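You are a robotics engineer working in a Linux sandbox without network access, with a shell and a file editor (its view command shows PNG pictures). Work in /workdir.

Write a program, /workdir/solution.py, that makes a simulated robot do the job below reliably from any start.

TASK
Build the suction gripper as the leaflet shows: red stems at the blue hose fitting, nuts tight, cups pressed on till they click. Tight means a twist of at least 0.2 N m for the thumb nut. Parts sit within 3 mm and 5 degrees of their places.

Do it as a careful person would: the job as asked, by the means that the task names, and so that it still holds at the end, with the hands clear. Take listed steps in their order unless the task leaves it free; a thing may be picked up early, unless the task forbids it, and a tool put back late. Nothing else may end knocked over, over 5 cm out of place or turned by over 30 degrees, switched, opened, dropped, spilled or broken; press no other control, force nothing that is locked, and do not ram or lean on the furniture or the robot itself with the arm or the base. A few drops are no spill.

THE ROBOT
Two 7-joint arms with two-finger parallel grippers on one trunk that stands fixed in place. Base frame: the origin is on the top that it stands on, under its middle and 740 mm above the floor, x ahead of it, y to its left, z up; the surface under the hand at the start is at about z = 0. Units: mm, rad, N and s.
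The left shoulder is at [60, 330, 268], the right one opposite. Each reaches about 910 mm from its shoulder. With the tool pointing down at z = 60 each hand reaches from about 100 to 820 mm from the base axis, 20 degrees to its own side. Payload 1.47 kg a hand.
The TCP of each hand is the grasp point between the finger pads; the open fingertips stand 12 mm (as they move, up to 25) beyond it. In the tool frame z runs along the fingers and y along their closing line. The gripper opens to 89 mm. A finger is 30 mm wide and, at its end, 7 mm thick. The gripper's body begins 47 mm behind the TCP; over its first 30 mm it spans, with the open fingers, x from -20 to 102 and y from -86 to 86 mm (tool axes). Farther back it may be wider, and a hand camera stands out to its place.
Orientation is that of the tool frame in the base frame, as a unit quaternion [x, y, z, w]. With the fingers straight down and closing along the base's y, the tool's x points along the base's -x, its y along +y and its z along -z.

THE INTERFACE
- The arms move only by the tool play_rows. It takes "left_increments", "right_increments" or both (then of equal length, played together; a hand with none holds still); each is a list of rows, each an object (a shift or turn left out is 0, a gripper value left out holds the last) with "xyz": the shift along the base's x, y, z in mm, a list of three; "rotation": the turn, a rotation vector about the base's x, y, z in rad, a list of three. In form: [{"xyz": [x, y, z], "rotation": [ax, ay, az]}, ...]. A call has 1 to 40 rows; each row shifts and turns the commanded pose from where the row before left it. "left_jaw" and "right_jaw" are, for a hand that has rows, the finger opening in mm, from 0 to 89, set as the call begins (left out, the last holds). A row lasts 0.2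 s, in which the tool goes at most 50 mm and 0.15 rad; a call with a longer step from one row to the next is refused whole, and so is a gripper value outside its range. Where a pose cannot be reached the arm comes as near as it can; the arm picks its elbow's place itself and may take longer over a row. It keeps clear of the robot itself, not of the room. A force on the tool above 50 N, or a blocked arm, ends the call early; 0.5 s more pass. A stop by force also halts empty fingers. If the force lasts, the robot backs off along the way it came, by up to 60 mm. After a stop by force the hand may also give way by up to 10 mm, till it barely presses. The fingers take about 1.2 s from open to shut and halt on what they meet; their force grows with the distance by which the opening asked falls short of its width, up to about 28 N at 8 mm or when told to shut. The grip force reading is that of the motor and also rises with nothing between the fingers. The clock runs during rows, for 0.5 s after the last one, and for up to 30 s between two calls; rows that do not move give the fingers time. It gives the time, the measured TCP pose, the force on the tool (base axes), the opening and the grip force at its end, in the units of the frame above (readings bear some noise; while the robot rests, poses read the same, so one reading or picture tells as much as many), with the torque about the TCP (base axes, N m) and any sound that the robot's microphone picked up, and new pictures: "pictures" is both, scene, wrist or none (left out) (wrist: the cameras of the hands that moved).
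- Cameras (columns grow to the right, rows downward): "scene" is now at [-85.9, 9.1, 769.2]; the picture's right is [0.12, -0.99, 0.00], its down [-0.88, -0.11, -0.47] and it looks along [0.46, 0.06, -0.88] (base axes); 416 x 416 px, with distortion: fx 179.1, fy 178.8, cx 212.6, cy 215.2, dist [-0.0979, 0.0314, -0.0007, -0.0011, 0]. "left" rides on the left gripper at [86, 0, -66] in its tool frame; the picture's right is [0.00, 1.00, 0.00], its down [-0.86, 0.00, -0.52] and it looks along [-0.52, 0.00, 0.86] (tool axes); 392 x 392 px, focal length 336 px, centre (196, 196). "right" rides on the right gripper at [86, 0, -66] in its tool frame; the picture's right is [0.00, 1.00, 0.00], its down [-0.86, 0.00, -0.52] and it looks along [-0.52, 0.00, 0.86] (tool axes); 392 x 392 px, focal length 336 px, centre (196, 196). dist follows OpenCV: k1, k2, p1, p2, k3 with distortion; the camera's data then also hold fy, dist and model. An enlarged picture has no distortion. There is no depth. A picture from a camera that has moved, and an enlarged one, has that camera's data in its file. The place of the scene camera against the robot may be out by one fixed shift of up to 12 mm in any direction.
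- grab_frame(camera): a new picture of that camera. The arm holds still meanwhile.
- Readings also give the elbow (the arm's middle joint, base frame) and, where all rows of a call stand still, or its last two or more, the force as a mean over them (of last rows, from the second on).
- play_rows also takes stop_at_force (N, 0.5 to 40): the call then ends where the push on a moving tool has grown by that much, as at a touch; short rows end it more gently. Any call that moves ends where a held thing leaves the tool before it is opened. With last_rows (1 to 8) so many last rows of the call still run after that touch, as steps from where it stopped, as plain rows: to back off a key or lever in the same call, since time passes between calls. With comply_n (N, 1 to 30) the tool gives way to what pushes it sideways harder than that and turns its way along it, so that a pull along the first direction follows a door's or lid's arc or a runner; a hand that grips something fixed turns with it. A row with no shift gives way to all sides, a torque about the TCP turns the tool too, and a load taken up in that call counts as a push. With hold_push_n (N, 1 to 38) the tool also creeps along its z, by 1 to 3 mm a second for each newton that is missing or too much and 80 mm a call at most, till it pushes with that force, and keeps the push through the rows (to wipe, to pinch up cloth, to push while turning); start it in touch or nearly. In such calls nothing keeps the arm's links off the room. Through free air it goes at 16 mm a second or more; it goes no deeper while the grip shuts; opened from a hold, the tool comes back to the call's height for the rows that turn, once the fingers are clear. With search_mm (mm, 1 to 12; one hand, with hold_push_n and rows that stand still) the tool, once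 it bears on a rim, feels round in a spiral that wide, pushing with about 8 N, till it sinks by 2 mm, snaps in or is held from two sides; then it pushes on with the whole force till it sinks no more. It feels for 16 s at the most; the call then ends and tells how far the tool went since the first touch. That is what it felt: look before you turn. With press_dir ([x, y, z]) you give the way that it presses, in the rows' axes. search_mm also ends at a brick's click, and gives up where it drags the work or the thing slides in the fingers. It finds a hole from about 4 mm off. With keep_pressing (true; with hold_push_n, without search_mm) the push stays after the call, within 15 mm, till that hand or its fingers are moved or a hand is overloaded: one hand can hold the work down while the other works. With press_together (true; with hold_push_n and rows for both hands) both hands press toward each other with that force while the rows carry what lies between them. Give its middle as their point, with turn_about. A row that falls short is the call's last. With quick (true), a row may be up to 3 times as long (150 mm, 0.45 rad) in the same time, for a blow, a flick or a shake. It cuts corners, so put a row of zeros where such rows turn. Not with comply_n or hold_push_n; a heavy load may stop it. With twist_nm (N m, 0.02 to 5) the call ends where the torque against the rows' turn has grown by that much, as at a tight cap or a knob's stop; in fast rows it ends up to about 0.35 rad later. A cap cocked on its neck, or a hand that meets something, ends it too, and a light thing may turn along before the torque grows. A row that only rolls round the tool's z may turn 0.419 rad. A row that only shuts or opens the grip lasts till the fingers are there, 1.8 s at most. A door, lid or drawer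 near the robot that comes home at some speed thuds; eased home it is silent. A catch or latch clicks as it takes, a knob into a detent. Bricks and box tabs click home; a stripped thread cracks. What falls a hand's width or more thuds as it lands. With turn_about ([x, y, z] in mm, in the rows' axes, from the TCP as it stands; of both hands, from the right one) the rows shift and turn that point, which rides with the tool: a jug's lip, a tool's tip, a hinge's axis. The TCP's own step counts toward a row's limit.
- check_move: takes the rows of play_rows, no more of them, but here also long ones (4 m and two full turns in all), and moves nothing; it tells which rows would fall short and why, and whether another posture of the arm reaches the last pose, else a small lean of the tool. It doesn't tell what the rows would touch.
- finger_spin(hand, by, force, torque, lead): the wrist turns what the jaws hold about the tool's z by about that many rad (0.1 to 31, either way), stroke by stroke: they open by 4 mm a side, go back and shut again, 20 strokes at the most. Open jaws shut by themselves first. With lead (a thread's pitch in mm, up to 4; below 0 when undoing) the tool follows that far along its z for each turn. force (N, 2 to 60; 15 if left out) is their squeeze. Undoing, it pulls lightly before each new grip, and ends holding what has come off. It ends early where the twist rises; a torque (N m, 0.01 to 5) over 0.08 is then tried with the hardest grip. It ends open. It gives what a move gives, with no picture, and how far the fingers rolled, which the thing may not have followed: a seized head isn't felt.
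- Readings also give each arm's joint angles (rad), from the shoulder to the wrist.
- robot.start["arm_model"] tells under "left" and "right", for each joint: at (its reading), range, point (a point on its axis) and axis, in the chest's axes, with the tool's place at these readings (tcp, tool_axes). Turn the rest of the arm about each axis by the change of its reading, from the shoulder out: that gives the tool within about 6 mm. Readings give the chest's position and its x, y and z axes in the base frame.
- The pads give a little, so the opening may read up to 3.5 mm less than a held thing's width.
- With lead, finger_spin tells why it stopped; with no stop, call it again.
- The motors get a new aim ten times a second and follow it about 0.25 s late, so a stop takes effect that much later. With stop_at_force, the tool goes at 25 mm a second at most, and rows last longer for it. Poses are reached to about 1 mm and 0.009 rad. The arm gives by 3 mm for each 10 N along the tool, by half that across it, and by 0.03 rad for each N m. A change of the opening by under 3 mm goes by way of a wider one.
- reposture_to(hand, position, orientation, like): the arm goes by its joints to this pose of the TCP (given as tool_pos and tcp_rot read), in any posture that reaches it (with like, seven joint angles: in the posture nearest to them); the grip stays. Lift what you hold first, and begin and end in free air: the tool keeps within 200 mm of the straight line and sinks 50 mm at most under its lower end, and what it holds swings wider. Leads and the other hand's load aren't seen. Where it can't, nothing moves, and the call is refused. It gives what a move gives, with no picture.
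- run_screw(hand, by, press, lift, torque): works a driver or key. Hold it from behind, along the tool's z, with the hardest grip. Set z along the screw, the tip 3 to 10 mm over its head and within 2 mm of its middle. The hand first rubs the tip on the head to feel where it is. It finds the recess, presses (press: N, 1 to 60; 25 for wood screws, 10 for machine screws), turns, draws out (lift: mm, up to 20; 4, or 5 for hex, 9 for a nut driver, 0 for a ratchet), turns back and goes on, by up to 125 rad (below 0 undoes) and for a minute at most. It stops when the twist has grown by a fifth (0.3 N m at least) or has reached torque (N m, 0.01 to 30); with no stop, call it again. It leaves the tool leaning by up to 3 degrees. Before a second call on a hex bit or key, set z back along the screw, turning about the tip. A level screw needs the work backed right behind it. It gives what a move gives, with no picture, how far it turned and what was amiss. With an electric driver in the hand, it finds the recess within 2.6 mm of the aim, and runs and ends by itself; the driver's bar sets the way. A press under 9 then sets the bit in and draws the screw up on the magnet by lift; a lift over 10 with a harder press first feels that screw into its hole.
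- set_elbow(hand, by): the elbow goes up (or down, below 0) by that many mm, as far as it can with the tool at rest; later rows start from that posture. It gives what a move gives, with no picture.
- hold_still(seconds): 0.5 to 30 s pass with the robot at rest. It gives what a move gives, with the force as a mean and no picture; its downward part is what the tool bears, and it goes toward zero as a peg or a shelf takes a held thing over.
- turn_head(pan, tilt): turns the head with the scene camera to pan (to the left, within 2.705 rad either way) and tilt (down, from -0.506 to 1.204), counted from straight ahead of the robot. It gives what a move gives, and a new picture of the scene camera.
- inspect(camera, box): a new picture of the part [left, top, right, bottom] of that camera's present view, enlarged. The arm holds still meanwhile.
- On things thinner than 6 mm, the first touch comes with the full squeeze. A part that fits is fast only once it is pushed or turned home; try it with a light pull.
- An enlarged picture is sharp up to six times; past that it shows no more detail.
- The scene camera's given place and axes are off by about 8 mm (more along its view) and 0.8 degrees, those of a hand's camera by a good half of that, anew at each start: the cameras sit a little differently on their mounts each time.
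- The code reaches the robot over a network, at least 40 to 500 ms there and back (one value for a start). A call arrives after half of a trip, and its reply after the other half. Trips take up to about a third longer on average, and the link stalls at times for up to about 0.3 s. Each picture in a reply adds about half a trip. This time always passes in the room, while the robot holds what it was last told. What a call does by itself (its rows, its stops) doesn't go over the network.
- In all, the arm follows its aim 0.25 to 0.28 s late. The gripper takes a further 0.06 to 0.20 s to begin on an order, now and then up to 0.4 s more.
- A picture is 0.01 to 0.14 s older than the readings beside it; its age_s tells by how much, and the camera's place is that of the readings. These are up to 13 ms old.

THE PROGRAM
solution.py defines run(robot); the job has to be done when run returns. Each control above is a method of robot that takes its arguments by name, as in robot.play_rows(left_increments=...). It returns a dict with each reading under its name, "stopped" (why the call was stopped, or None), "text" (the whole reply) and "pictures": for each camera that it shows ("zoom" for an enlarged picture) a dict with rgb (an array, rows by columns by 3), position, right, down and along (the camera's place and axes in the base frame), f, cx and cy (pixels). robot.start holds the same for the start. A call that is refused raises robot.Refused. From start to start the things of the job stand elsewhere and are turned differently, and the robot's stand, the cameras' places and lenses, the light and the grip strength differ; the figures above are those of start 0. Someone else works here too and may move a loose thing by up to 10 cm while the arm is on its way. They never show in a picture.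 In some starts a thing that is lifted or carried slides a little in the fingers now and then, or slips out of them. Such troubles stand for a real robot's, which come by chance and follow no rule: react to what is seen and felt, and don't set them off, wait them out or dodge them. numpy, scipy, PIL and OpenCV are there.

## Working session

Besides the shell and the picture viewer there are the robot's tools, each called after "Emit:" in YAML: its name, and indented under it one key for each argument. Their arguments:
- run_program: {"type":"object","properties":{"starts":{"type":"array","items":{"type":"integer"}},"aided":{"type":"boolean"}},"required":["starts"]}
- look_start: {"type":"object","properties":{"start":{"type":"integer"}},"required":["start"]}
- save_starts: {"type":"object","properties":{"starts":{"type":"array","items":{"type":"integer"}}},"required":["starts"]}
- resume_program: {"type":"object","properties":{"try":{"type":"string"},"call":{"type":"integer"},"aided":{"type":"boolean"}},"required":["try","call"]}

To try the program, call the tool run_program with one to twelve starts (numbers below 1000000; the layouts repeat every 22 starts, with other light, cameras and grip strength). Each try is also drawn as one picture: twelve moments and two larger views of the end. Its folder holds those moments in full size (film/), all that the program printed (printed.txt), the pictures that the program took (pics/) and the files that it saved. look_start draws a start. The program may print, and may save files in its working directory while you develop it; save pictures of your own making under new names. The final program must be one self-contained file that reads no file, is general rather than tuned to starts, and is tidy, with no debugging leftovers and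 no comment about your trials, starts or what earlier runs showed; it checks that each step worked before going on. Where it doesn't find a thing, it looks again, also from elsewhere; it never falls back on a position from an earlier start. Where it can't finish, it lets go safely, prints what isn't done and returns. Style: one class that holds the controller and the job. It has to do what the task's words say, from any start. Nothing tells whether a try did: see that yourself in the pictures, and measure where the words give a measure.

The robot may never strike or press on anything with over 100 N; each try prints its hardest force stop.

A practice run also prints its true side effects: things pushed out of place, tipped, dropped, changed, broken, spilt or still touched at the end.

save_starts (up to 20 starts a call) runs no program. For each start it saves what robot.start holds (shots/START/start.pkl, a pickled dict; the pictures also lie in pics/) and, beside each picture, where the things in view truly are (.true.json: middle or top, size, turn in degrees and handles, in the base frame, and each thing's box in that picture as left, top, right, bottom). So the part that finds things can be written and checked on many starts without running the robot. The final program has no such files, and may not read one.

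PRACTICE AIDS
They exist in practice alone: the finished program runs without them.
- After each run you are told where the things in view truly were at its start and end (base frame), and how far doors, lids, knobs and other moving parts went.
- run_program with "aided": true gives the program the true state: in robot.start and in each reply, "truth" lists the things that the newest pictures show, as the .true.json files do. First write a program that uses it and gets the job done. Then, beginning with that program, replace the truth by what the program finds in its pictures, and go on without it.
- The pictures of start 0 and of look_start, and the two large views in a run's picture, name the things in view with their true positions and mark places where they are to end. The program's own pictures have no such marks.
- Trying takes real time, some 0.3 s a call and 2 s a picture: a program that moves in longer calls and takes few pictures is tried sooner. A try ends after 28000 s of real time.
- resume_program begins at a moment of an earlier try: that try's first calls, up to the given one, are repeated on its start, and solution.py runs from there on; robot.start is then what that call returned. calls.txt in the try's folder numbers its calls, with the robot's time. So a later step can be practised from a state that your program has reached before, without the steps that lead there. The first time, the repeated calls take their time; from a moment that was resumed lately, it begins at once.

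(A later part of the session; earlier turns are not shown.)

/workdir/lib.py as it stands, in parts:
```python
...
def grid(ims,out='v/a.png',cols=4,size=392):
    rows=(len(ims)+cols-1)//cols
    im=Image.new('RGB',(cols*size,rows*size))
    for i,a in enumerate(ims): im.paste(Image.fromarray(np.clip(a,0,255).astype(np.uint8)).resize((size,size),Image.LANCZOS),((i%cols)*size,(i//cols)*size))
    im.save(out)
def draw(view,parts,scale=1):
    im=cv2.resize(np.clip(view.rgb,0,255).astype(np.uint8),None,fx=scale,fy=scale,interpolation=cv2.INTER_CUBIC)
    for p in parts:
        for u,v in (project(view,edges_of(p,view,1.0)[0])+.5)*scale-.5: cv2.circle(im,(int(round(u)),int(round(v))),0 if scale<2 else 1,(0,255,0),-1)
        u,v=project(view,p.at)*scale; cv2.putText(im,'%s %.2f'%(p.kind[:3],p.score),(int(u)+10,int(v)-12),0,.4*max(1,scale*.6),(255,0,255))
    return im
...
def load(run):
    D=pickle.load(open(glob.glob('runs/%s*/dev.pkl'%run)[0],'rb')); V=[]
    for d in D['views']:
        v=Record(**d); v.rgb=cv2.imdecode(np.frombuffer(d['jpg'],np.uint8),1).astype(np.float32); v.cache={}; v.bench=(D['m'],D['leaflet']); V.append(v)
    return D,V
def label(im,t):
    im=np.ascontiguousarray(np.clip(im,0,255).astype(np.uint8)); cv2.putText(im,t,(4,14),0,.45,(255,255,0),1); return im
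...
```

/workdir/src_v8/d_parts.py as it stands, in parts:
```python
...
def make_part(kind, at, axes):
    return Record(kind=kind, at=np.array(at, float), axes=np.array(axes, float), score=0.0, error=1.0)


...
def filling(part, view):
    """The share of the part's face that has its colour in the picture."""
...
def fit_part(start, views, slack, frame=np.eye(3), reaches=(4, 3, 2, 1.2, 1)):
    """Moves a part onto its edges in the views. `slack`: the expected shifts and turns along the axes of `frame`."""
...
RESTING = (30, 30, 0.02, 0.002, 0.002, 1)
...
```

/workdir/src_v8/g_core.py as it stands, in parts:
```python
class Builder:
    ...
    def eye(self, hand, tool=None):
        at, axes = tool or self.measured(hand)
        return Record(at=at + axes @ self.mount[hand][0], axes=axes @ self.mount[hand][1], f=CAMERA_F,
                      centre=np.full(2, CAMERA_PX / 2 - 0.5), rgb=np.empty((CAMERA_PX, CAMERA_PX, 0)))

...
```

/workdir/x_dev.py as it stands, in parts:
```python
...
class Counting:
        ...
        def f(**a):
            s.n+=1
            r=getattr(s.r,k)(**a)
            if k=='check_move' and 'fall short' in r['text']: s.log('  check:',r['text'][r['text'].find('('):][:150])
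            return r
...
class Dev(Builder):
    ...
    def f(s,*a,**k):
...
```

```bash
cd /workdir && awk '/install 8 /{f=1} f' runs/037_start4472/log.txt | grep -v "travel failed\|check:" | cut -c1-200 | head -90
```

```text
 343  465.9  install 8 bar [222.1  40.1  67. ] T0 s0.00 real 698
 352  479.9   examine -> True right bar [322.9 -91.8   6. ] T1 s0.76 true-err [-0.1  0.2  1. ] T0
 352  479.9   in_the_way -> None need 0
 359  491.2    check_held -> at [-5.24  0.07 22.67] axis [-0.    0.01 -1.  ] true-err [ 0.5 -0.1  0.7] T0
 361  494.0   take -> True direct True right pose [327.9  -92.18  27.61   3.06   0.  ] jaw 41 cost 1.1 w 26.1
 364  498.2    check_held -> at [-5.26  0.17 22.82] axis [-0.    0.01 -1.  ] true-err [-0.2  0.7  0.7] T1
 367  502.0   bring -> True [-0.14  0.96 54.89]
 370  512.1      > play_rows {'stop_at_force': 4} | stopped in row 18 (right hand): force | F [-0.7, 0.3, 0.6] M [0.18, -0.01, 0.05] w 26.1 z 91.2
 371  513.5      > play_rows {'stop_at_force': 6} | stopped in row 3 (right hand): force | F [-0.4, -0.3, -0.4] M [0.14, -0.03, -0.02] w 26.1 z 91.0
 372  514.9      > play_rows {'hold_push_n': 6} |  | F [0.2, -0.8, 4.4] M [-0.11, 0.05, 0.0] w 26.1 z 90.9
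 372  514.9   put_in -> True [0.31 0.49 1.06]
 376  518.9   confirm -> 8 True true-err [0.1 0.1 0. ] T0
 376  518.9  install -> True
 376  518.9  install 9 bar [282.1  40.1  67. ] T0 s0.00 real 777
 385  531.0   examine -> True left bar [363.5 349.9   3.2] T0 s0.71 true-err [-0.5 -0.1 -1.8] T0
 385  531.0   in_the_way -> None need 0
 392  543.9    check_held -> at [-0.65  0.03 21.63] axis [ 0.  0. -1.] true-err [-0.2 -1.2 -1.2] T0
 394  546.7   take -> True direct True left pose [363.52 349.91  26.47   4.76   0.  ] jaw 41 cost 1.3 w 25.9
 398  554.2    check_held -> at [-0.61  0.09 21.47] axis [ 0.  0. -1.] true-err [-0.5  1.  -1.3] T0
 401  558.2   bring -> True [-0.15 -0.32 54.72]
 403  561.4      > play_rows {'stop_at_force': 4} | stopped in row 9 (left hand): force | F [-0.1, -0.3, 0.4] M [0.08, 0.01, -0.02] w 25.9 z 133.8
 404  563.0      > play_rows {'stop_at_force': 6} | stopped in row 5 (left hand): force | F [-0.1, 0.4, -1.5] M [0.02, -0.01, -0.01] w 25.9 z 133.1
 405  564.4      > play_rows {'stop_at_force': 4} | stopped in row 4 (left hand): force | F [0.2, -0.8, -0.2] M [0.07, 0.03, 0.0] w 25.9 z 132.7
 406  564.4    check_held -> at [-0.63  0.08 21.13] axis [ 0.01  0.   -1.  ] true-err [-0.3  0.8 -1.4] T1
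 406  564.4   put_in -> False [-0.37  0.7  44.56]
 410  567.9    check_held -> at [-0.46  0.11 21.05] axis [ 0.02  0.   -1.  ] true-err [-0.6  1.6 -1.4] T1
 413  571.6   bring -> True [ 0.31  0.65 54.04]
 419  578.3      > play_rows {'stop_at_force': 4} | stopped in row 9 (left hand): force | F [0.0, 0.1, -1.0] M [0.02, -0.02, 0.03] w 25.9 z 133.7
 420  579.7      > play_rows {'stop_at_force': 6} | stopped in row 4 (left hand): force | F [0.1, 0.2, -1.5] M [-0.05, 0.01, 0.0] w 25.9 z 133.4
 421  580.9      > play_rows {'stop_at_force': 4} | stopped in row 3 (left hand): force | F [-0.3, 0.2, 1.7] M [0.1, 0.03, 0.02] w 25.9 z 133.4
 422  588.9      > play_rows {'hold_push_n': 8, 'search_mm': 3} | the left tool went since the first touch: [1.9, 0.0, -36.8] stopped in row 4 (left hand): it sank and bears again, or is held from two
 423  588.9    check_held -> at [-0.48  0.04 18.88] axis [ 0.02  0.   -1.  ] true-err [-0.3  1.1  0.3] T4
 423  588.9   put_in -> False [ 0.56  0.94 10.32]
 427  594.6    check_held -> at [-0.38  0.09 20.78] axis [ 0.08  0.   -1.  ] true-err [-0.2  1.2 -1.4] T2
 430  598.4   bring -> True [-0.03  0.33 54.55]
 434  606.9      > play_rows {'stop_at_force': 4} | stopped in row 6 (left hand): force | F [0.4, -0.6, -1.6] M [0.01, -0.03, 0.01] w 25.9 z 107.0
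 435  608.2      > play_rows {'stop_at_force': 6} | stopped in row 3 (left hand): force | F [-1.0, 0.8, -0.4] M [-0.01, 0.02, -0.05] w 25.9 z 105.5
 436  609.5      > play_rows {'stop_at_force': 6} | stopped in row 3 (left hand): force | F [0.2, 1.8, -1.0] M [0.06, 0.0, -0.06] w 25.9 z 105.0
 437  627.0      > play_rows {'hold_push_n': 8, 'search_mm': 3} | the left tool went since the first touch: [0.2, 1.8, -5.3] | F [-4.5, -15.1, 5.4] M [-0.1, 0.25, -0.25] w 25.9 z 94.1
 438  627.0    check_held -> at [-0.3   0.09 20.8 ] axis [ 0.08  0.   -1.  ] true-err [ 0.1  1.1 -2.6] T5
 438  627.0   put_in -> False [0.03 0.98 6.39]
 440  632.1   check_held -> at [-0.05  0.16 18.12] axis [ 0.08  0.   -1.  ] true-err [-0.8 14.7 19.4] T20
 440  632.1   set_down left
 442  634.0      > play_rows {} | stopped in row 4 (left hand): the held thing left the tool | F [1.0, 0.0, 0.2] M [-0.08, 0.07, -0.03] w 0.0 z 154.5
 442  634.0   SLIPPED bar [312.6  48.6 136.4] T0 s0.00
 442  634.0  review 
 458  652.5   confirm -> 5 False true-err [ 34.1 -10.9   8.5] T64
 459  652.5   confirm -> 7 True true-err [ 0.1  0.1 -0.5] T2
 460  652.5   confirm -> 8 True true-err [0.1 0.1 0. ] T0
 460  652.5  track_down bar [312.6  48.6 136.4] T0 s0.00
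 460  652.5   search ('bar', array([312.58,  48.58,  20.  ]), 9)
 479  703.6   search -> []
 479  703.6  track_down -> 
 479  703.6  track_down red stem [282.1  76.1  81.5] T0 s0.00
 490  723.6   search ('red stem', array([282.07,  76.11,  20.  ]), 9)
 513  781.1   search -> []
 513  781.1  track_down -> 
 513  781.1  install 5 red stem [282.1  76.1  81.5] T0 s0.00 real 1253
 513  781.1   search ('red stem', None, None)
 617 1002.9   search -> ['red stem [243.4  81.1  57.6] T98 s0.61']
 624 1025.2   examine -> False left red stem [243.4  81.1  57.6] T98 s0.61 true-err [ -4.6  -5.9 -15.4] T64
 624 1025.2   search ('red stem', array([243.36,  81.11,  57.64]), None)
 631 1045.2   search -> ['red stem [243.1  78.3  57.6] T98 s0.46']
 637 1065.8   examine -> False left red stem [243.1  78.3  57.6] T98 s0.46 true-err [ -4.9  -8.7 -15.4] T64
 637 1065.8   search ('red stem', array([243.1 ,  78.27,  57.64]), None)
 643 1083.3   search -> ['red stem [245.1  79.   57.6] T98 s0.57']
 650 1104.0   examine -> False left red stem [245.1  79.   57.6] T98 s0.57 true-err [ -2.9  -8.  -15.4] T64
 650 1104.0   search ('red stem', array([245.1 ,  79.01,  57.64]), None)
 657 1124.7   search -> ['red stem [245.9  78.8  57.6] T98 s0.51']
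 664 1146.2   examine -> False left red stem [245.9  78.8  57.6] T98 s0.51 true-err [ -2.1  -8.2 -15.4] T64
 664 1146.2   search ('red stem', array([245.88,  78.81,  57.64]), None)
 671 1164.9   search -> ['red stem [244.8  78.9  57.6] T98 s0.59']
 678 1185.7   examine -> False left red stem [244.8  78.9  57.6] T98 s0.59 true-err [ -3.2  -8.1 -15.4] T64
 678 1185.7   search ('red stem', array([244.76,  78.9 ,  57.64]), None)
 684 1203.5   search -> ['red stem [245.2  79.   57.6] T98 s0.59']
 690 1223.0   examine -> False left red stem [245.2  79.   57.6] T98 s0.59 true-err [ -2.8  -8.  -15.4] T64
 690 1223.0   search ('red stem', array([245.17,  79.03,  57.64]), None)
 696 1240.6   search -> ['red stem [244.3  79.   57.6] T98 s0.58']
 702 1260.2   examine -> False left red stem [244.3  79.   57.6] T98 s0.58 true-err [ -3.7  -8.  -15.4] T64
 702 1260.2   search ('red stem', array([244.31,  79.03,  57.64]), None)
 708 1278.7   search -> ['red stem [246.7  78.6  57.6] T98 s0.49']
 714 1300.0   examine -> False left red stem [246.7  78.6  57.6] T98 s0.49 true-err [ -1.3  -8.4 -15.4] T64
 714 1300.0   search ('red stem', array([246.7 ,  78.59,  57.64]), None)
 720 1320.2   search -> ['red stem [244.8  78.7  57.6] T98 s0.60']
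 727 1341.5   examine -> False left red stem [244.8  78.7  57.6] T98 s0.60 true-err [ -3.2  -8.3 -15.4] T64
 727 1341.5   search ('red stem', array([244.78,  78.66,  57.64]), None)
 842 1602.9   search -> ['red stem [244.3  79.3  57.6] T98 s0.63']
 848 1622.8   examine -> False left red stem [244.3  79.3  57.6] T98 s0.63 true-err [ -3.7  -7.7 -15.4] T64
 848 1622.8   search ('red stem', array([244.31,  79.28,  57.64]), None)
 965 1887.8   search -> ['red stem [245.8  78.5  57.6] T98 s0.55']
```

```bash
cd /workdir && cat > t_m2.py <<'E'
from lib import *
D,V=load('037_start4400'); A=[v for v in V if v.why=='examine' and 112<v.n<240]
ims=[]
for v in A[:12]:
    p=make_part('filter',[133,191,9] if not 150<v.n<165 else [154,416,9],np.eye(3)); f=fit_part(p,[v],RESTING)
    ims.append(label(draw(v,[p]),'%d fit %.2f fill %.2f'%(v.n,f.score,filling(f,v))))
grid(ims,cols=4)
D,V=load('037_start4472'); A=[v for v in V if 390<v.n<490]
grid([label(v.rgb,'%d %s'%(v.n,v.why)) for v in A[:24]],'v/b.png',cols=6,size=330)
E
python t_m2.py
```

```text
(no output)
```

View /workdir/v/a.png

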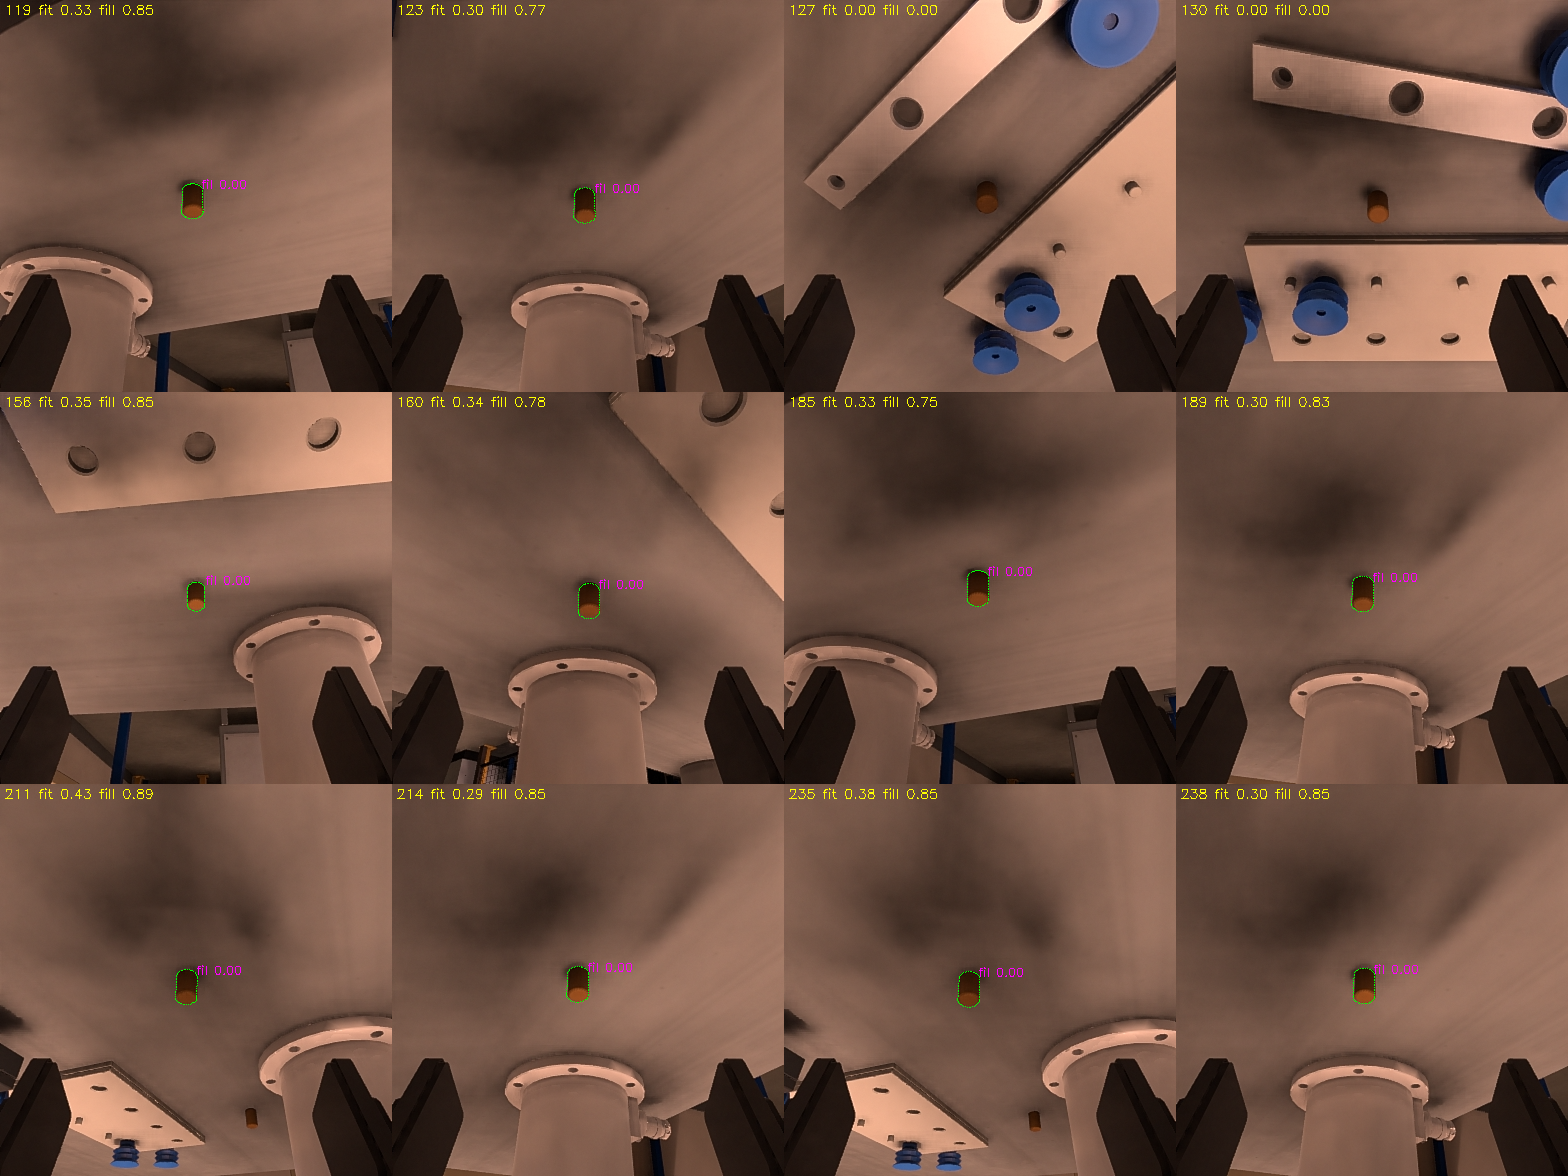

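View /workdir/v/b.png

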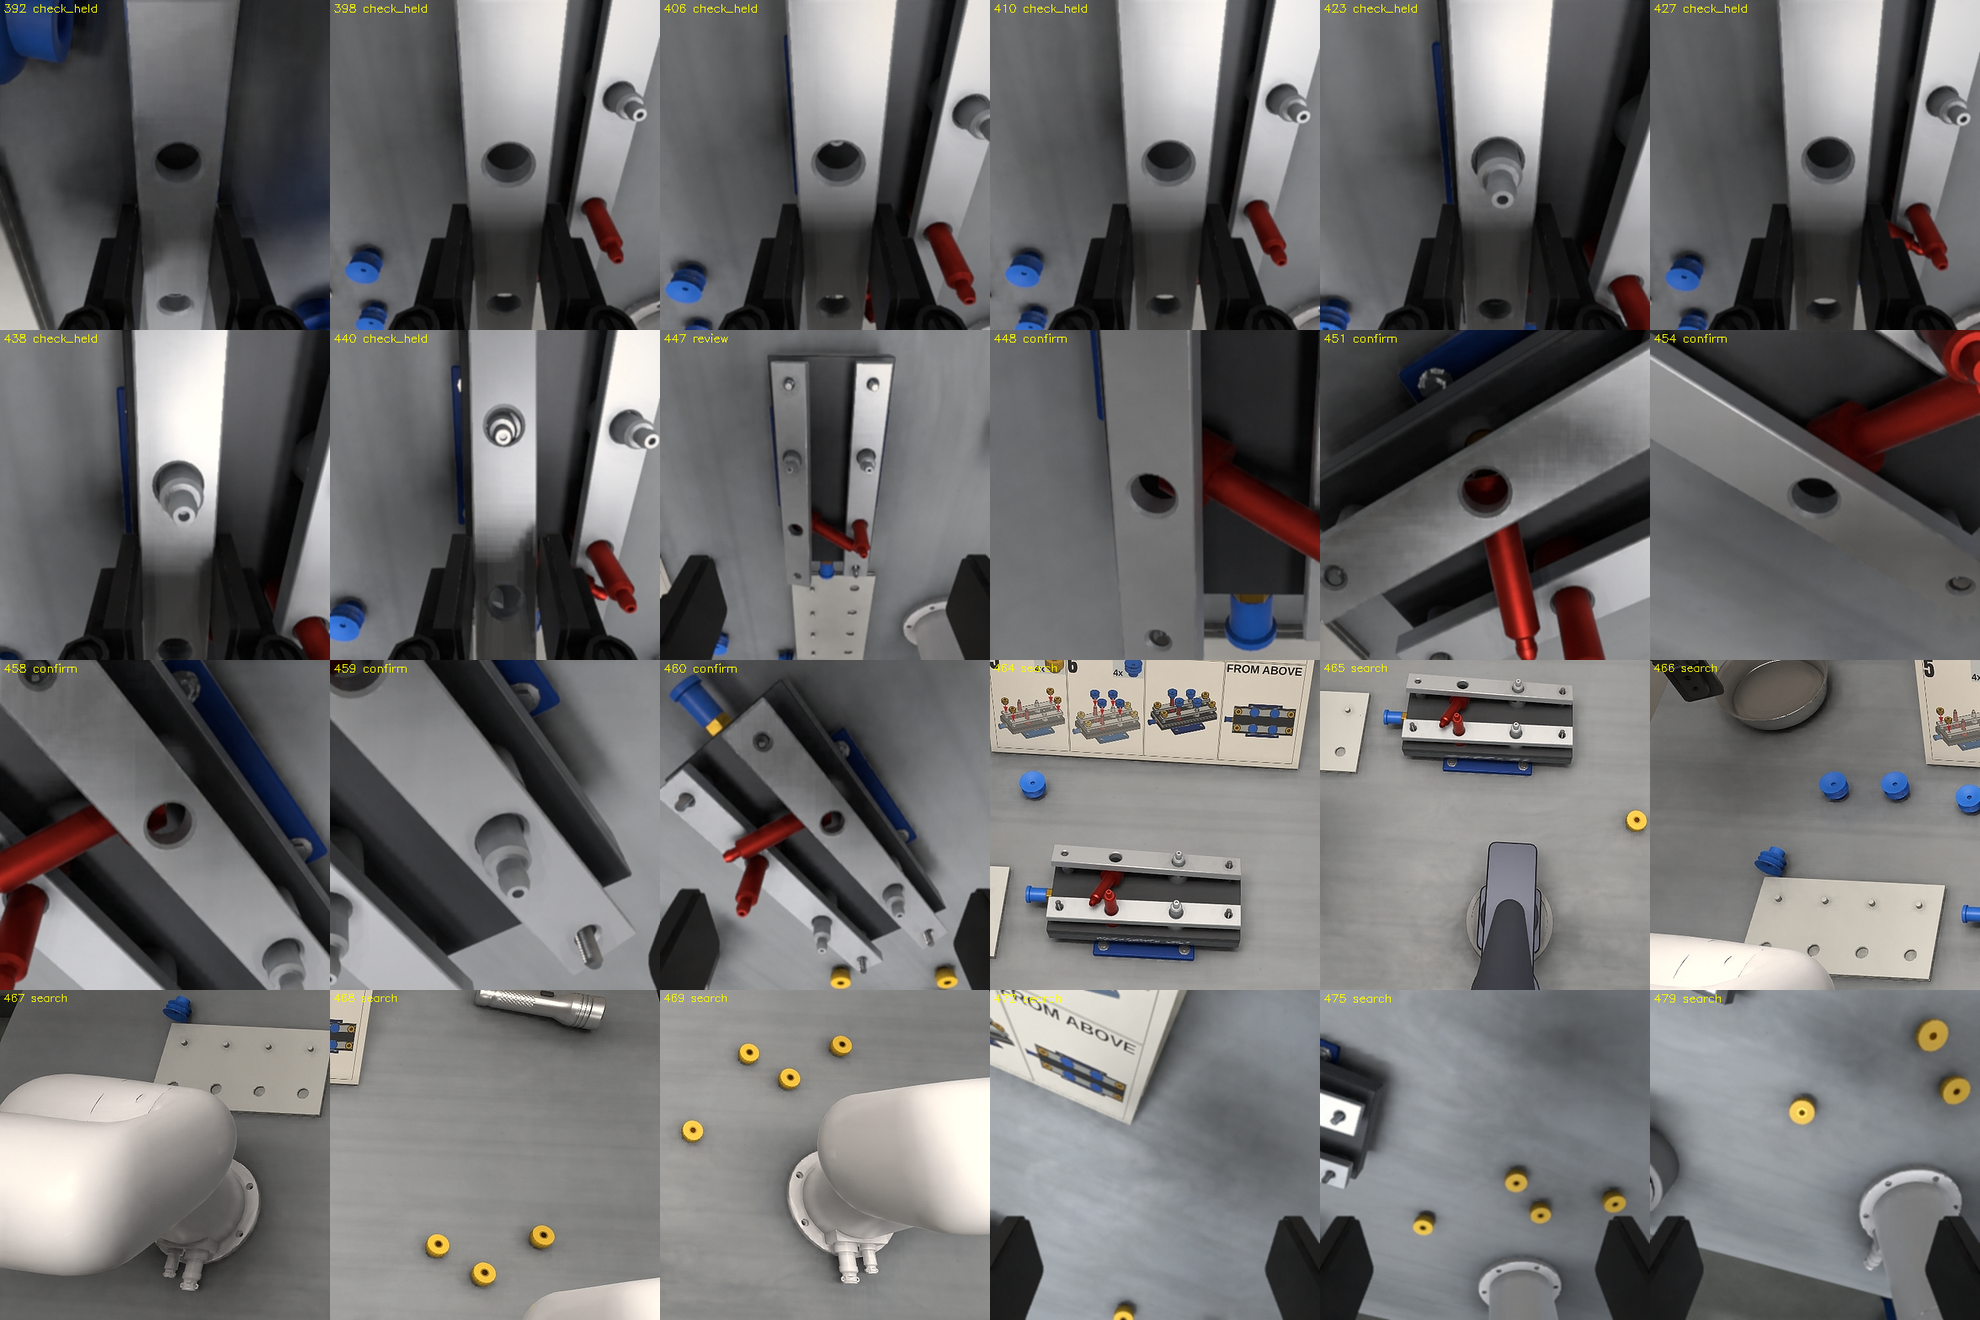

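```bash
cd /workdir && cat > t_m3.py <<'E'
from lib import *
D,V=load('037_start4472'); A=[v for v in V if 300<v.n<441]
for v in A:
    T=[o for o in v.truth or [] if o['name'] in('long stem','short stem','clamp bar','dust filter') and abs(o['centre'][0]-282)<45 and o['centre'][2]>40 and o['centre'][0]>240]
    print(v.n,v.why,'; '.join('%s %s T%s y%s'%(o['name'][:5],o['centre'],o['tilt'],o.get('yaw',o.get('turn'))) for o in T))
print(A[-1].truth[0])
grid([label(v.rgb,'%d %s'%(v.n,v.why)) for v in A if v.n in(398,406,410,423)],'v/b.png',cols=4,size=490)
E
python t_m3.py; grep -n "install 5" -A14 runs/037_start4472/log.txt | head -18 | cut -c1-190; for f in runs/0{28,34,37}*/log.txt; do awk -v f=$f '/install (8|9) /{p=1} /install 10 /{p=0} p&&/put_in|search_mm/{print f, $0}' $f; done | grep -v "put_in -> True" | cut -c1-170
```

```text
302 confirm long  [282.0, 77.0, 82.0] T0 y-67.0
306 examine long  [282.0, 77.0, 82.0] T0 y-67.0
309 examine long  [282.0, 77.0, 82.0] T0 y-67.0
312 take long  [282.0, 77.0, 82.0] T0 y-67.0
316 check_held long  [282.0, 77.0, 82.0] T0 y-67.0
322 check_held long  [282.0, 77.0, 82.0] T0 y-67.0; dust  [282.0, 4.0, 50.0] T0 y32.0; short [282.0, 4.0, 99.0] T0 y155.0
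331 confirm long  [282.0, 77.0, 82.0] T0 y-67.0; short [282.0, 5.0, 73.0] T0 y156.0
339 review long  [282.0, 77.0, 82.0] T0 y-67.0; short [282.0, 5.0, 73.0] T0 y156.0
340 confirm long  [282.0, 77.0, 82.0] T0 y-67.0; short [282.0, 5.0, 73.0] T0 y156.0
341 confirm long  [282.0, 77.0, 82.0] T0 y-67.0; short [282.0, 5.0, 73.0] T0 y156.0
342 confirm long  [282.0, 77.0, 82.0] T0 y-67.0; short [282.0, 5.0, 73.0] T0 y156.0
343 confirm long  [282.0, 77.0, 82.0] T0 y-67.0; short [282.0, 5.0, 73.0] T0 y156.0
349 examine long  [282.0, 77.0, 82.0] T0 y-67.0; short [282.0, 5.0, 73.0] T0 y156.0
352 examine long  [282.0, 77.0, 82.0] T0 y-67.0; short [282.0, 5.0, 73.0] T0 y156.0
355 take long  [282.0, 77.0, 82.0] T0 y-67.0; short [282.0, 5.0, 73.0] T0 y156.0
359 check_held long  [282.0, 77.0, 82.0] T0 y-67.0; short [282.0, 5.0, 73.0] T0 y156.0
364 check_held long  [271.0, 85.0, 84.0] T23 y-69.0; short [282.0, 5.0, 73.0] T0 y156.0
376 confirm long  [272.0, 84.0, 84.0] T22 y-69.0; short [282.0, 5.0, 73.0] T0 y156.0
382 examine long  [272.0, 84.0, 84.0] T22 y-69.0; short [282.0, 5.0, 73.0] T0 y156.0
385 examine long  [272.0, 84.0, 84.0] T22 y-69.0; short [282.0, 5.0, 73.0] T0 y156.0
388 take long  [272.0, 84.0, 84.0] T22 y-69.0; short [282.0, 5.0, 73.0] T0 y156.0
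392 check_held long  [272.0, 84.0, 84.0] T22 y-69.0; short [282.0, 5.0, 73.0] T0 y156.0
398 check_held long  [272.0, 84.0, 84.0] T22 y-69.0; short [282.0, 5.0, 73.0] T0 y156.0; clamp [281.0, 39.0, 135.0] T0 y90.0
406 check_held long  [272.0, 84.0, 84.0] T22 y-69.0; short [282.0, 5.0, 73.0] T0 y156.0; clamp [282.0, 40.0, 113.0] T1 y90.0
410 check_held long  [273.0, 84.0, 84.0] T21 y-68.0; short [282.0, 5.0, 73.0] T0 y156.0; clamp [283.0, 38.0, 135.0] T1 y90.0
423 check_held long  [247.0, 86.0, 73.0] T64 y-88.0; short [283.0, 4.0, 73.0] T0 y155.0; clamp [283.0, 40.0, 77.0] T4 y90.0
427 check_held long  [247.0, 86.0, 73.0] T64 y-88.0; short [283.0, 4.0, 73.0] T0 y155.0; clamp [282.0, 38.0, 134.0] T2 y90.0
438 check_held long  [248.0, 87.0, 73.0] T63 y-90.0; short [282.0, 4.0, 73.0] T0 y155.0; clamp [282.0, 40.0, 76.0] T5 y90.0
440 check_held long  [248.0, 87.0, 73.0] T64 y-90.0; short [281.0, 3.0, 73.0] T2 y154.0; clamp [280.0, 34.0, 103.0] T20 y92.0
{'name': 'long stem', 'centre': [248.0, 87.0, 73.0], 'size': [24.0, 23.0, 67.0], 'yaw': -90.0, 'tilt': 64, 'foot_top_z': [44.0, 102.0]}
89: 242  330.1  install 5 red stem [282.1  76.1  81.5] T0 s0.00 real 509
90- 253  345.5   examine -> True right red stem [ 351.8 -171.3   33.5] T0 s0.81 true-err [-0.2 -0.3 -0.5] T0
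91- 253  345.5   in_the_way -> None need 0
92- 260  358.1    check_held -> at [-1.43  0.03  9.41] axis [ 0. -0. -1.] true-err [ 0.4 -0.2 -0.5] T0
93- 262  361.1   take -> True direct True right pose [ 351.79 -171.29   43.25    2.36    0.  ] jaw 28 cost 0.7 w 12.8
94- 265  365.1    check_held -> at [-1.39  0.03  9.45] axis [ 0. -0. -1.] true-err [-0.  -0.2 -0.1] T0
95- 268  369.1   bring -> True [-0.1  -0.19 11.74]
96- 269  372.0      > play_rows {'stop_at_force': 4} | stopped in row 10 (right hand): force | F [0.4, 0.3, -0.1] M [0.05, 0.0, 0.02] w 12.8 z 90.8
97- 270  373.4      > play_rows {'hold_push_n': 6} |  | F [-0.6, -0.8, 5.3] M [-0.03, 0.12, 0.04] w 12.8 z 90.8
98- 270  373.4   put_in -> True [ 0.22  0.55 -0.16]
99- 274  376.9   confirm -> 5 True true-err [ 0.1 -0.9 -0.5] T0
100- 274  376.9  install -> True
101- 274  376.9  install 6 grey stem [222.1   4.1  72.5] T0 s0.00 real 574
102- 280  385.8   examine -> True right grey stem [ 402.  -198.3   24.5] T0 s0.81 true-err [ 0.  -0.3 -0.5] T0
103- 280  385.8   in_the_way -> None need 0
--
187: 513  781.1  install 5 red stem [282.1  76.1  81.5] T0 s0.00 real 1253
188- 513  781.1   search ('red stem', None, None)
runs/037_start4472/log.txt  406  564.4   put_in -> False [-0.37  0.7  44.56]
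runs/037_start4472/log.txt  422  588.9      > play_rows {'hold_push_n': 8, 'search_mm': 3} | the left tool went since the first touch: [1.9, 0.0, -36.8] stopped in row 4 
runs/037_start4472/log.txt  423  588.9   put_in -> False [ 0.56  0.94 10.32]
runs/037_start4472/log.txt  437  627.0      > play_rows {'hold_push_n': 8, 'search_mm': 3} | the left tool went since the first touch: [0.2, 1.8, -5.3] | F [-4.5, -15.1, 
runs/037_start4472/log.txt  438  627.0   put_in -> False [0.03 0.98 6.39]
runs/037_start4570/log.txt  560  893.0   put_in -> False [-1.11 -0.58 21.89]
```

View /workdir/v/b.png

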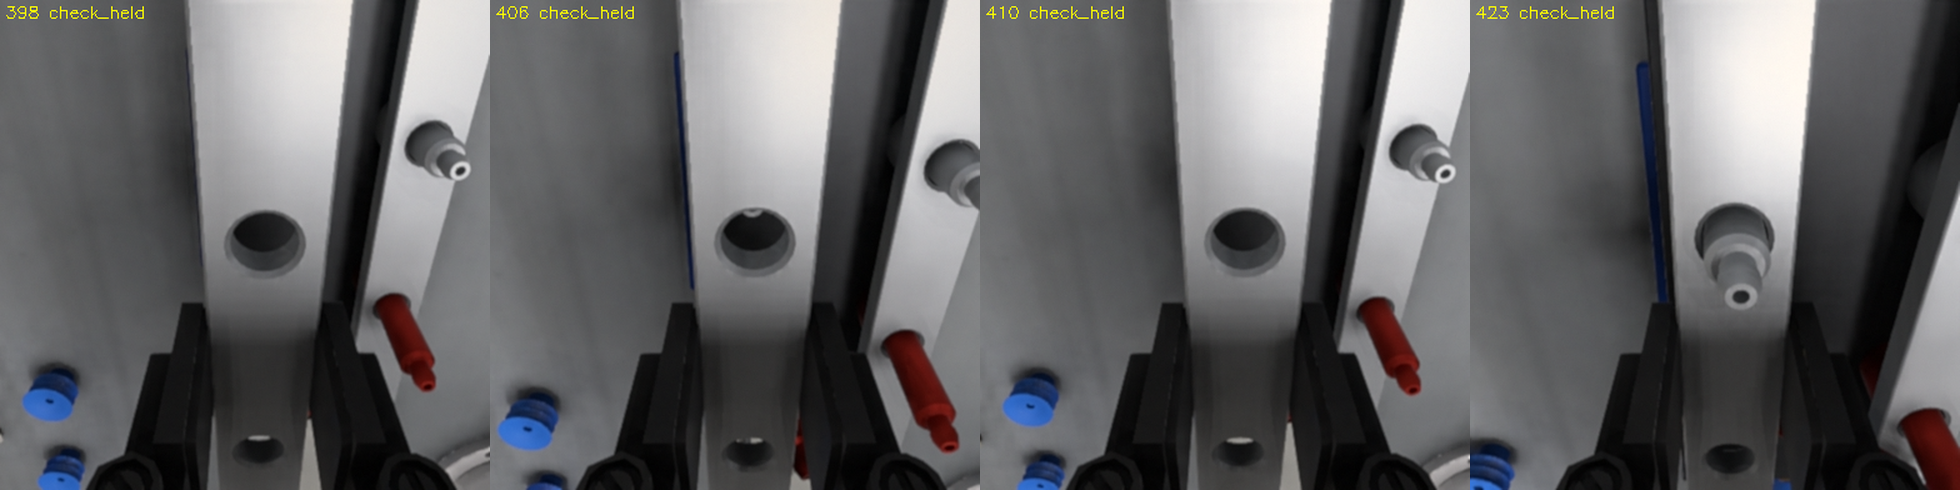

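```bash
cd /workdir; ls; wc -l src/*; cat build.py; cat ed.py; cat mk.py; cat x_dev.py x_a.py x_b.py
```

```text
M.pkl
ba0.py
bd.pkl
build.py
e1.py
e2.py
e3.py
e4.py
e5.py
ed.py
final_v1.py
lay.py
lib.py
m2.py
meas.py
mk.py
mont.py
offl.py
pics
pv.py
runs
s0.txt
s1.txt
shots
solution.py
src
src_v1
src_v2
src_v3
src_v4
src_v5
src_v6
src_v7
src_v8
start0
stats.py
sw1.txt
sw2.txt
t1.py
t2.py
t3.py
t4.py
t_bar.py
t_bar2.py
t_bd.py
t_board.py
t_cal.py
t_col.py
t_cup.py
t_det.py
t_f.py
t_fil.py
t_fit.py
t_g.py
t_h2.py
t_held.py
t_l.py
t_loc.py
t_m.py
t_m2.py
t_m3.py
t_man.py
t_p.py
t_park.py
t_plan.py
t_r.py
t_roll.py
t_seat.py
t_sw.py
t_sw2.py
t_v.py
v
x_a.py
x_b.py
x_blob.py
x_dev.py
x_k.py
x_n.py
x_p.py
x_survey.py
x_t.py
x_touch.py
xlib.py
    78 src/a_head.py
    88 src/b_geom.py
    75 src/c_manifold.py
    62 src/c_manifold0.py
   367 src/d_parts.py
   137 src/e_detect.py
   267 src/f_room.py
   332 src/g_core.py
   184 src/h_track.py
   228 src/i_handle.py
   233 src/j_job.py
     4 src/z_run.py
  2055 total
import sys,glob
parts=sys.argv[1:]
src=''.join(open(f).read() for f in sorted(glob.glob('src/[a-y]_*.py')))
for p in parts: src+=open(p).read()
open('solution.py','w').write(src)
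compile(src,'solution.py','exec')
print(len(src.splitlines()),'lines')
def edit(path):
    global s,P
    P='/workdir/'+path; s=open(P).read()
def done(): open(P,'w').write(s)
def rep(a,b):
    global s
    assert s.count(a)==1,(s.count(a),a)
    s=s.replace(a,b); done()
def between(a,b,new):
    global s
    i=s.index(a); j=s.index(b,i) if b else len(s)
    s=s[:i]+new+s[j:]; done()
# usage: mk.py run call body.py  -> solution.py that resumes from a saved state
import sys,glob,pickle,zlib,base64,subprocess
exec(open('lib.py').read())
D=pickle.load(open(glob.glob('runs/%s*/dev.pkl'%sys.argv[1])[0],'rb'))
if len(sys.argv)<3: print(list(D['states'])); sys.exit()
st=[v for k,v in D['states'].items() if k[1]==int(sys.argv[2])][0]
open('x_blob.py','w').write('BLOB=%r\n'%base64.b64encode(zlib.compress(st)).decode())
subprocess.run([sys.executable,'build.py','x_dev.py','x_blob.py',sys.argv[3]])


# ---- development harness
import pickle, base64, zlib, time, traceback
NAME={'dust filter':'filter','long stem':'red stem','short stem':'grey stem','clamp bar':'bar','thumb nut':'nut','suction cup':'cup'}
np.set_printoptions(precision=2,suppress=True,linewidth=200)
def show(p): return 'None' if p is None else '%s %s T%.0f s%.2f'%(p.kind,p.at.round(1),np.degrees(tilt_of(p)),p.score)
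class Counting:
    def __init__(s,r): s.r=r; s.n=0; s.start=r.start; s.Refused=r.Refused
    def __getattr__(s,k):
        def f(**a):
            s.n+=1
            r=getattr(s.r,k)(**a)
            if k=='check_move' and 'fall short' in r['text']: s.log('  check:',r['text'][r['text'].find('('):][:150])
            return r
        return f
KEYS='aim mount pairs held scene_shift manifold leaflet board loose fitted cluttered failed_grips taken_from seats strays balks'.split()
class Dev(Builder):
    def __init__(s,robot):
        super().__init__(Counting(robot)); s.views=[]; s.joints=[]; s.truth={}; s.states={}; s.depth=0; s.out=open('log.txt','w'); s.t0=time.time(); s.robot.log=s.log
    def log(s,*a):
        print('%4d %6.1f '%(s.robot.n,s.readings['t'])+' '*s.depth,*a,file=s.out,flush=True)
    def call(s,control,**a):
        if time.time()-s.t0>s.cap: s.cap+=300; raise RuntimeError('wall clock')
        r=super().call(control,**a)
        for o in r.get('truth') or []:
            if o['name'] in NAME: s.last_truth=r['truth']
        if control not in('grab_frame','inspect'):
            s.joints.append((s.robot.n,control,*[(r[h+'_tool_pos'],r[h+'_elbow'],r[h+'_joint angles'],r[h+'_tcp_rot']) for h in SHOULDER],r['t']))
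            h='left' if 'left_increments' in a or a.get('hand')=='left' else 'right'
            opt={k:v for k,v in a.items() if 'increments' not in k and k not in('press_dir','turn_about')}
            if r.get('stopped') or 'hold_push_n' in a or control=='finger_spin' or 'twist_nm' in a or 'heard' in r['text'].lower():
                extra=[l.split('; the commanded')[0] for l in r['text'].splitlines() if not l.startswith(('t:','left_','right_','chest','head','left joints','right joints'))]
                s.log('  >',control,opt,'|',' '.join(extra).replace('the force on the tool changed by as much as was asked','force')[:420],'| F',r[h+'_wrist_force'],'M',r[h+'_moment'],'w',r[h+'_grip_width'],'z',r[h+'_tool_pos'][2])
        return r
    def keep(s,v):
        d={k:x for k,x in vars(v).items() if k not in('rgb','cache')}
        d.update(jpg=cv2.imencode('.png',v.rgb.astype(np.uint8))[1].tobytes(),n=s.robot.n,truth=s.readings.get('truth'),held=pickle.loads(pickle.dumps(s.held)),why=s.why[-1] if s.why else '')
        s.views.append(d); return v
    why=[]; cap=4200
    def look(s,*a,**k): return s.keep(super().look(*a,**k))
    def look_from_head(s,*a,**k): return s.keep(super().look_from_head(*a,**k))
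    def true(s,p):
        T=[o for o in getattr(s,'last_truth',[]) if NAME.get(o['name'])==p.kind]
        if not T: return ''
        o=min(T,key=lambda o:np.linalg.norm(p.at-o['centre'])); return 'true-err %s T%d'%((p.at-o['centre']).round(1),o['tilt'])
    def state(s):
        d={k:getattr(s,k) for k in KEYS}; d['head']=Record(**{**vars(s.head),'rgb':np.empty((416,416,0)),'cache':{}}); d['n']=s.robot.n
        d['readings']={k:v for k,v in s.readings.items() if k not in('pictures','truth','arm_model','text')}
        return pickle.dumps(d)
    def restore(s,blob):
        d=pickle.loads(zlib.decompress(base64.b64decode(blob))); s.robot.n=d.pop('n'); r=d.pop('readings'); vars(s).update(d); s.readings={**r,**s.readings}
        s.fixed=fixed_points(s.manifold,s.leaflet); s.seats=seats_on(s.manifold); s.fitted={n:s.seats[n] for n in s.fitted}
def traced(name,before=None,after=None,state=False):
    base=getattr(Builder,name)
    def f(s,*a,**k):
        if state: s.states[(name,s.robot.n)]=s.state()
        if before: s.log(name,before(s,*a,**k))
        s.depth+=1; s.why.append(name)
        try: r=base(s,*a,**k)
        except InterruptedError:
            if name=='install': s.log('SLIPPED',show(s.strays[-1]))
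            raise
        finally: s.depth-=1; s.why.pop()
        if after: s.log(name,'->',after(s,r,*a,**k))
        return r
    setattr(Dev,name,f)
traced('calibrate',None,lambda s,r,h:(h,s.manifold))
traced('survey',None,lambda s,r:'leaflet %s board %s\n'%(s.leaflet,s.board and (s.board.at,round(np.degrees(heading(s.board.axes[:,0]))),round(s.board.score,2)))+'\n'.join('        '+show(p) for p in s.loose))
traced('install',lambda s,n:'%d %s real %.0f'%(n,show(s.seats[n]),time.time()-s.t0),lambda s,r,n:r,True)
traced('tighten',None,lambda s,r,h,seat:'%s M %s z %.1f'%(r,s.readings[h+'_moment'],s.measured(h)[0][2]),True)
traced('look_for_board',None,lambda s,r:s.board and (s.board.at,round(np.degrees(heading(s.board.axes[:,0]))),round(s.board.score,2)))
traced('in_the_way',None,lambda s,r,p,seat:'%s need %d'%(show(r),s.balks['grip']))
traced('review',lambda s:'',None,True)
traced('track_down',lambda s,p:show(p),lambda s,r,p:'; '.join(show(q)+' '+s.true(q) for q in s.loose if q.kind==p.kind),True)
traced('search',lambda s,k,near,most=None:(k,near,most),lambda s,r,k,near,most=None:[show(p) for p in s.loose if p.kind==k])
traced('examine',None,lambda s,r,p,h,yaw=None:'%s %s %s %s'%(r,h,show(p),s.true(p)))
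traced('take',None,lambda s,r,p,g:'%s direct %s %s pose %s jaw %.0f cost %.1f w %.1f'%(r,g.direct,g.hand,g.pose,g.jaw,g.cost,s.width(g.hand)))
traced('check_held',None,lambda s,r,h,fresh=0:'at %s axis %s %s'%(s.held[h].at,s.held[h].axes[:,2].round(3),s.true(carried(s.held[h],*s.measured(h)))))
traced('set_down',lambda s,h:h,lambda s,r,h:show(s.loose[-1])+' pitch %.2f'%s.pose(h)[4])
traced('bring',None,lambda s,r,h,seat:'%s %s'%(r,s.held[h] and (carried(s.held[h],*s.measured(h)).at-seat.at)))
traced('put_in',None,lambda s,r,h,seat,feel:'%s %s'%(r,s.held[h] and (carried(s.held[h],*s.measured(h)).at-seat.at)),True)
traced('confirm',None,lambda s,r,h,n:'%d %s %s'%(n,r,s.true(s.seats[n])))
_travel=Builder.travel
def travel(s,h,goal,*a,**k):
    r=_travel(s,h,goal,*a,**k)
    if not r: s.log('travel failed',h,goal,'strain %.2f'%strain(h,goal))
    return r
Dev.travel=travel
def harness(robot,body,blob=None):
    b=Dev(robot)
    try:
        if blob: b.restore(blob)
        body(b)
    except Exception:
        b.log(traceback.format_exc()); print(traceback.format_exc()[-500:])
    b.states[('end',b.robot.n)]=b.state()
    print('fitted',len(b.fitted),'real',round(time.time()-b.t0))
    pickle.dump(dict(views=b.views,joints=b.joints,states=b.states,m=b.manifold,leaflet=b.leaflet),open('dev.pkl','wb'))
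def run(robot):
    harness(robot,lambda b:b.run())
def run(robot):
    def body(b):
        b.build=b.fill_seats
        b.run()
    harness(robot,body,BLOB)
```

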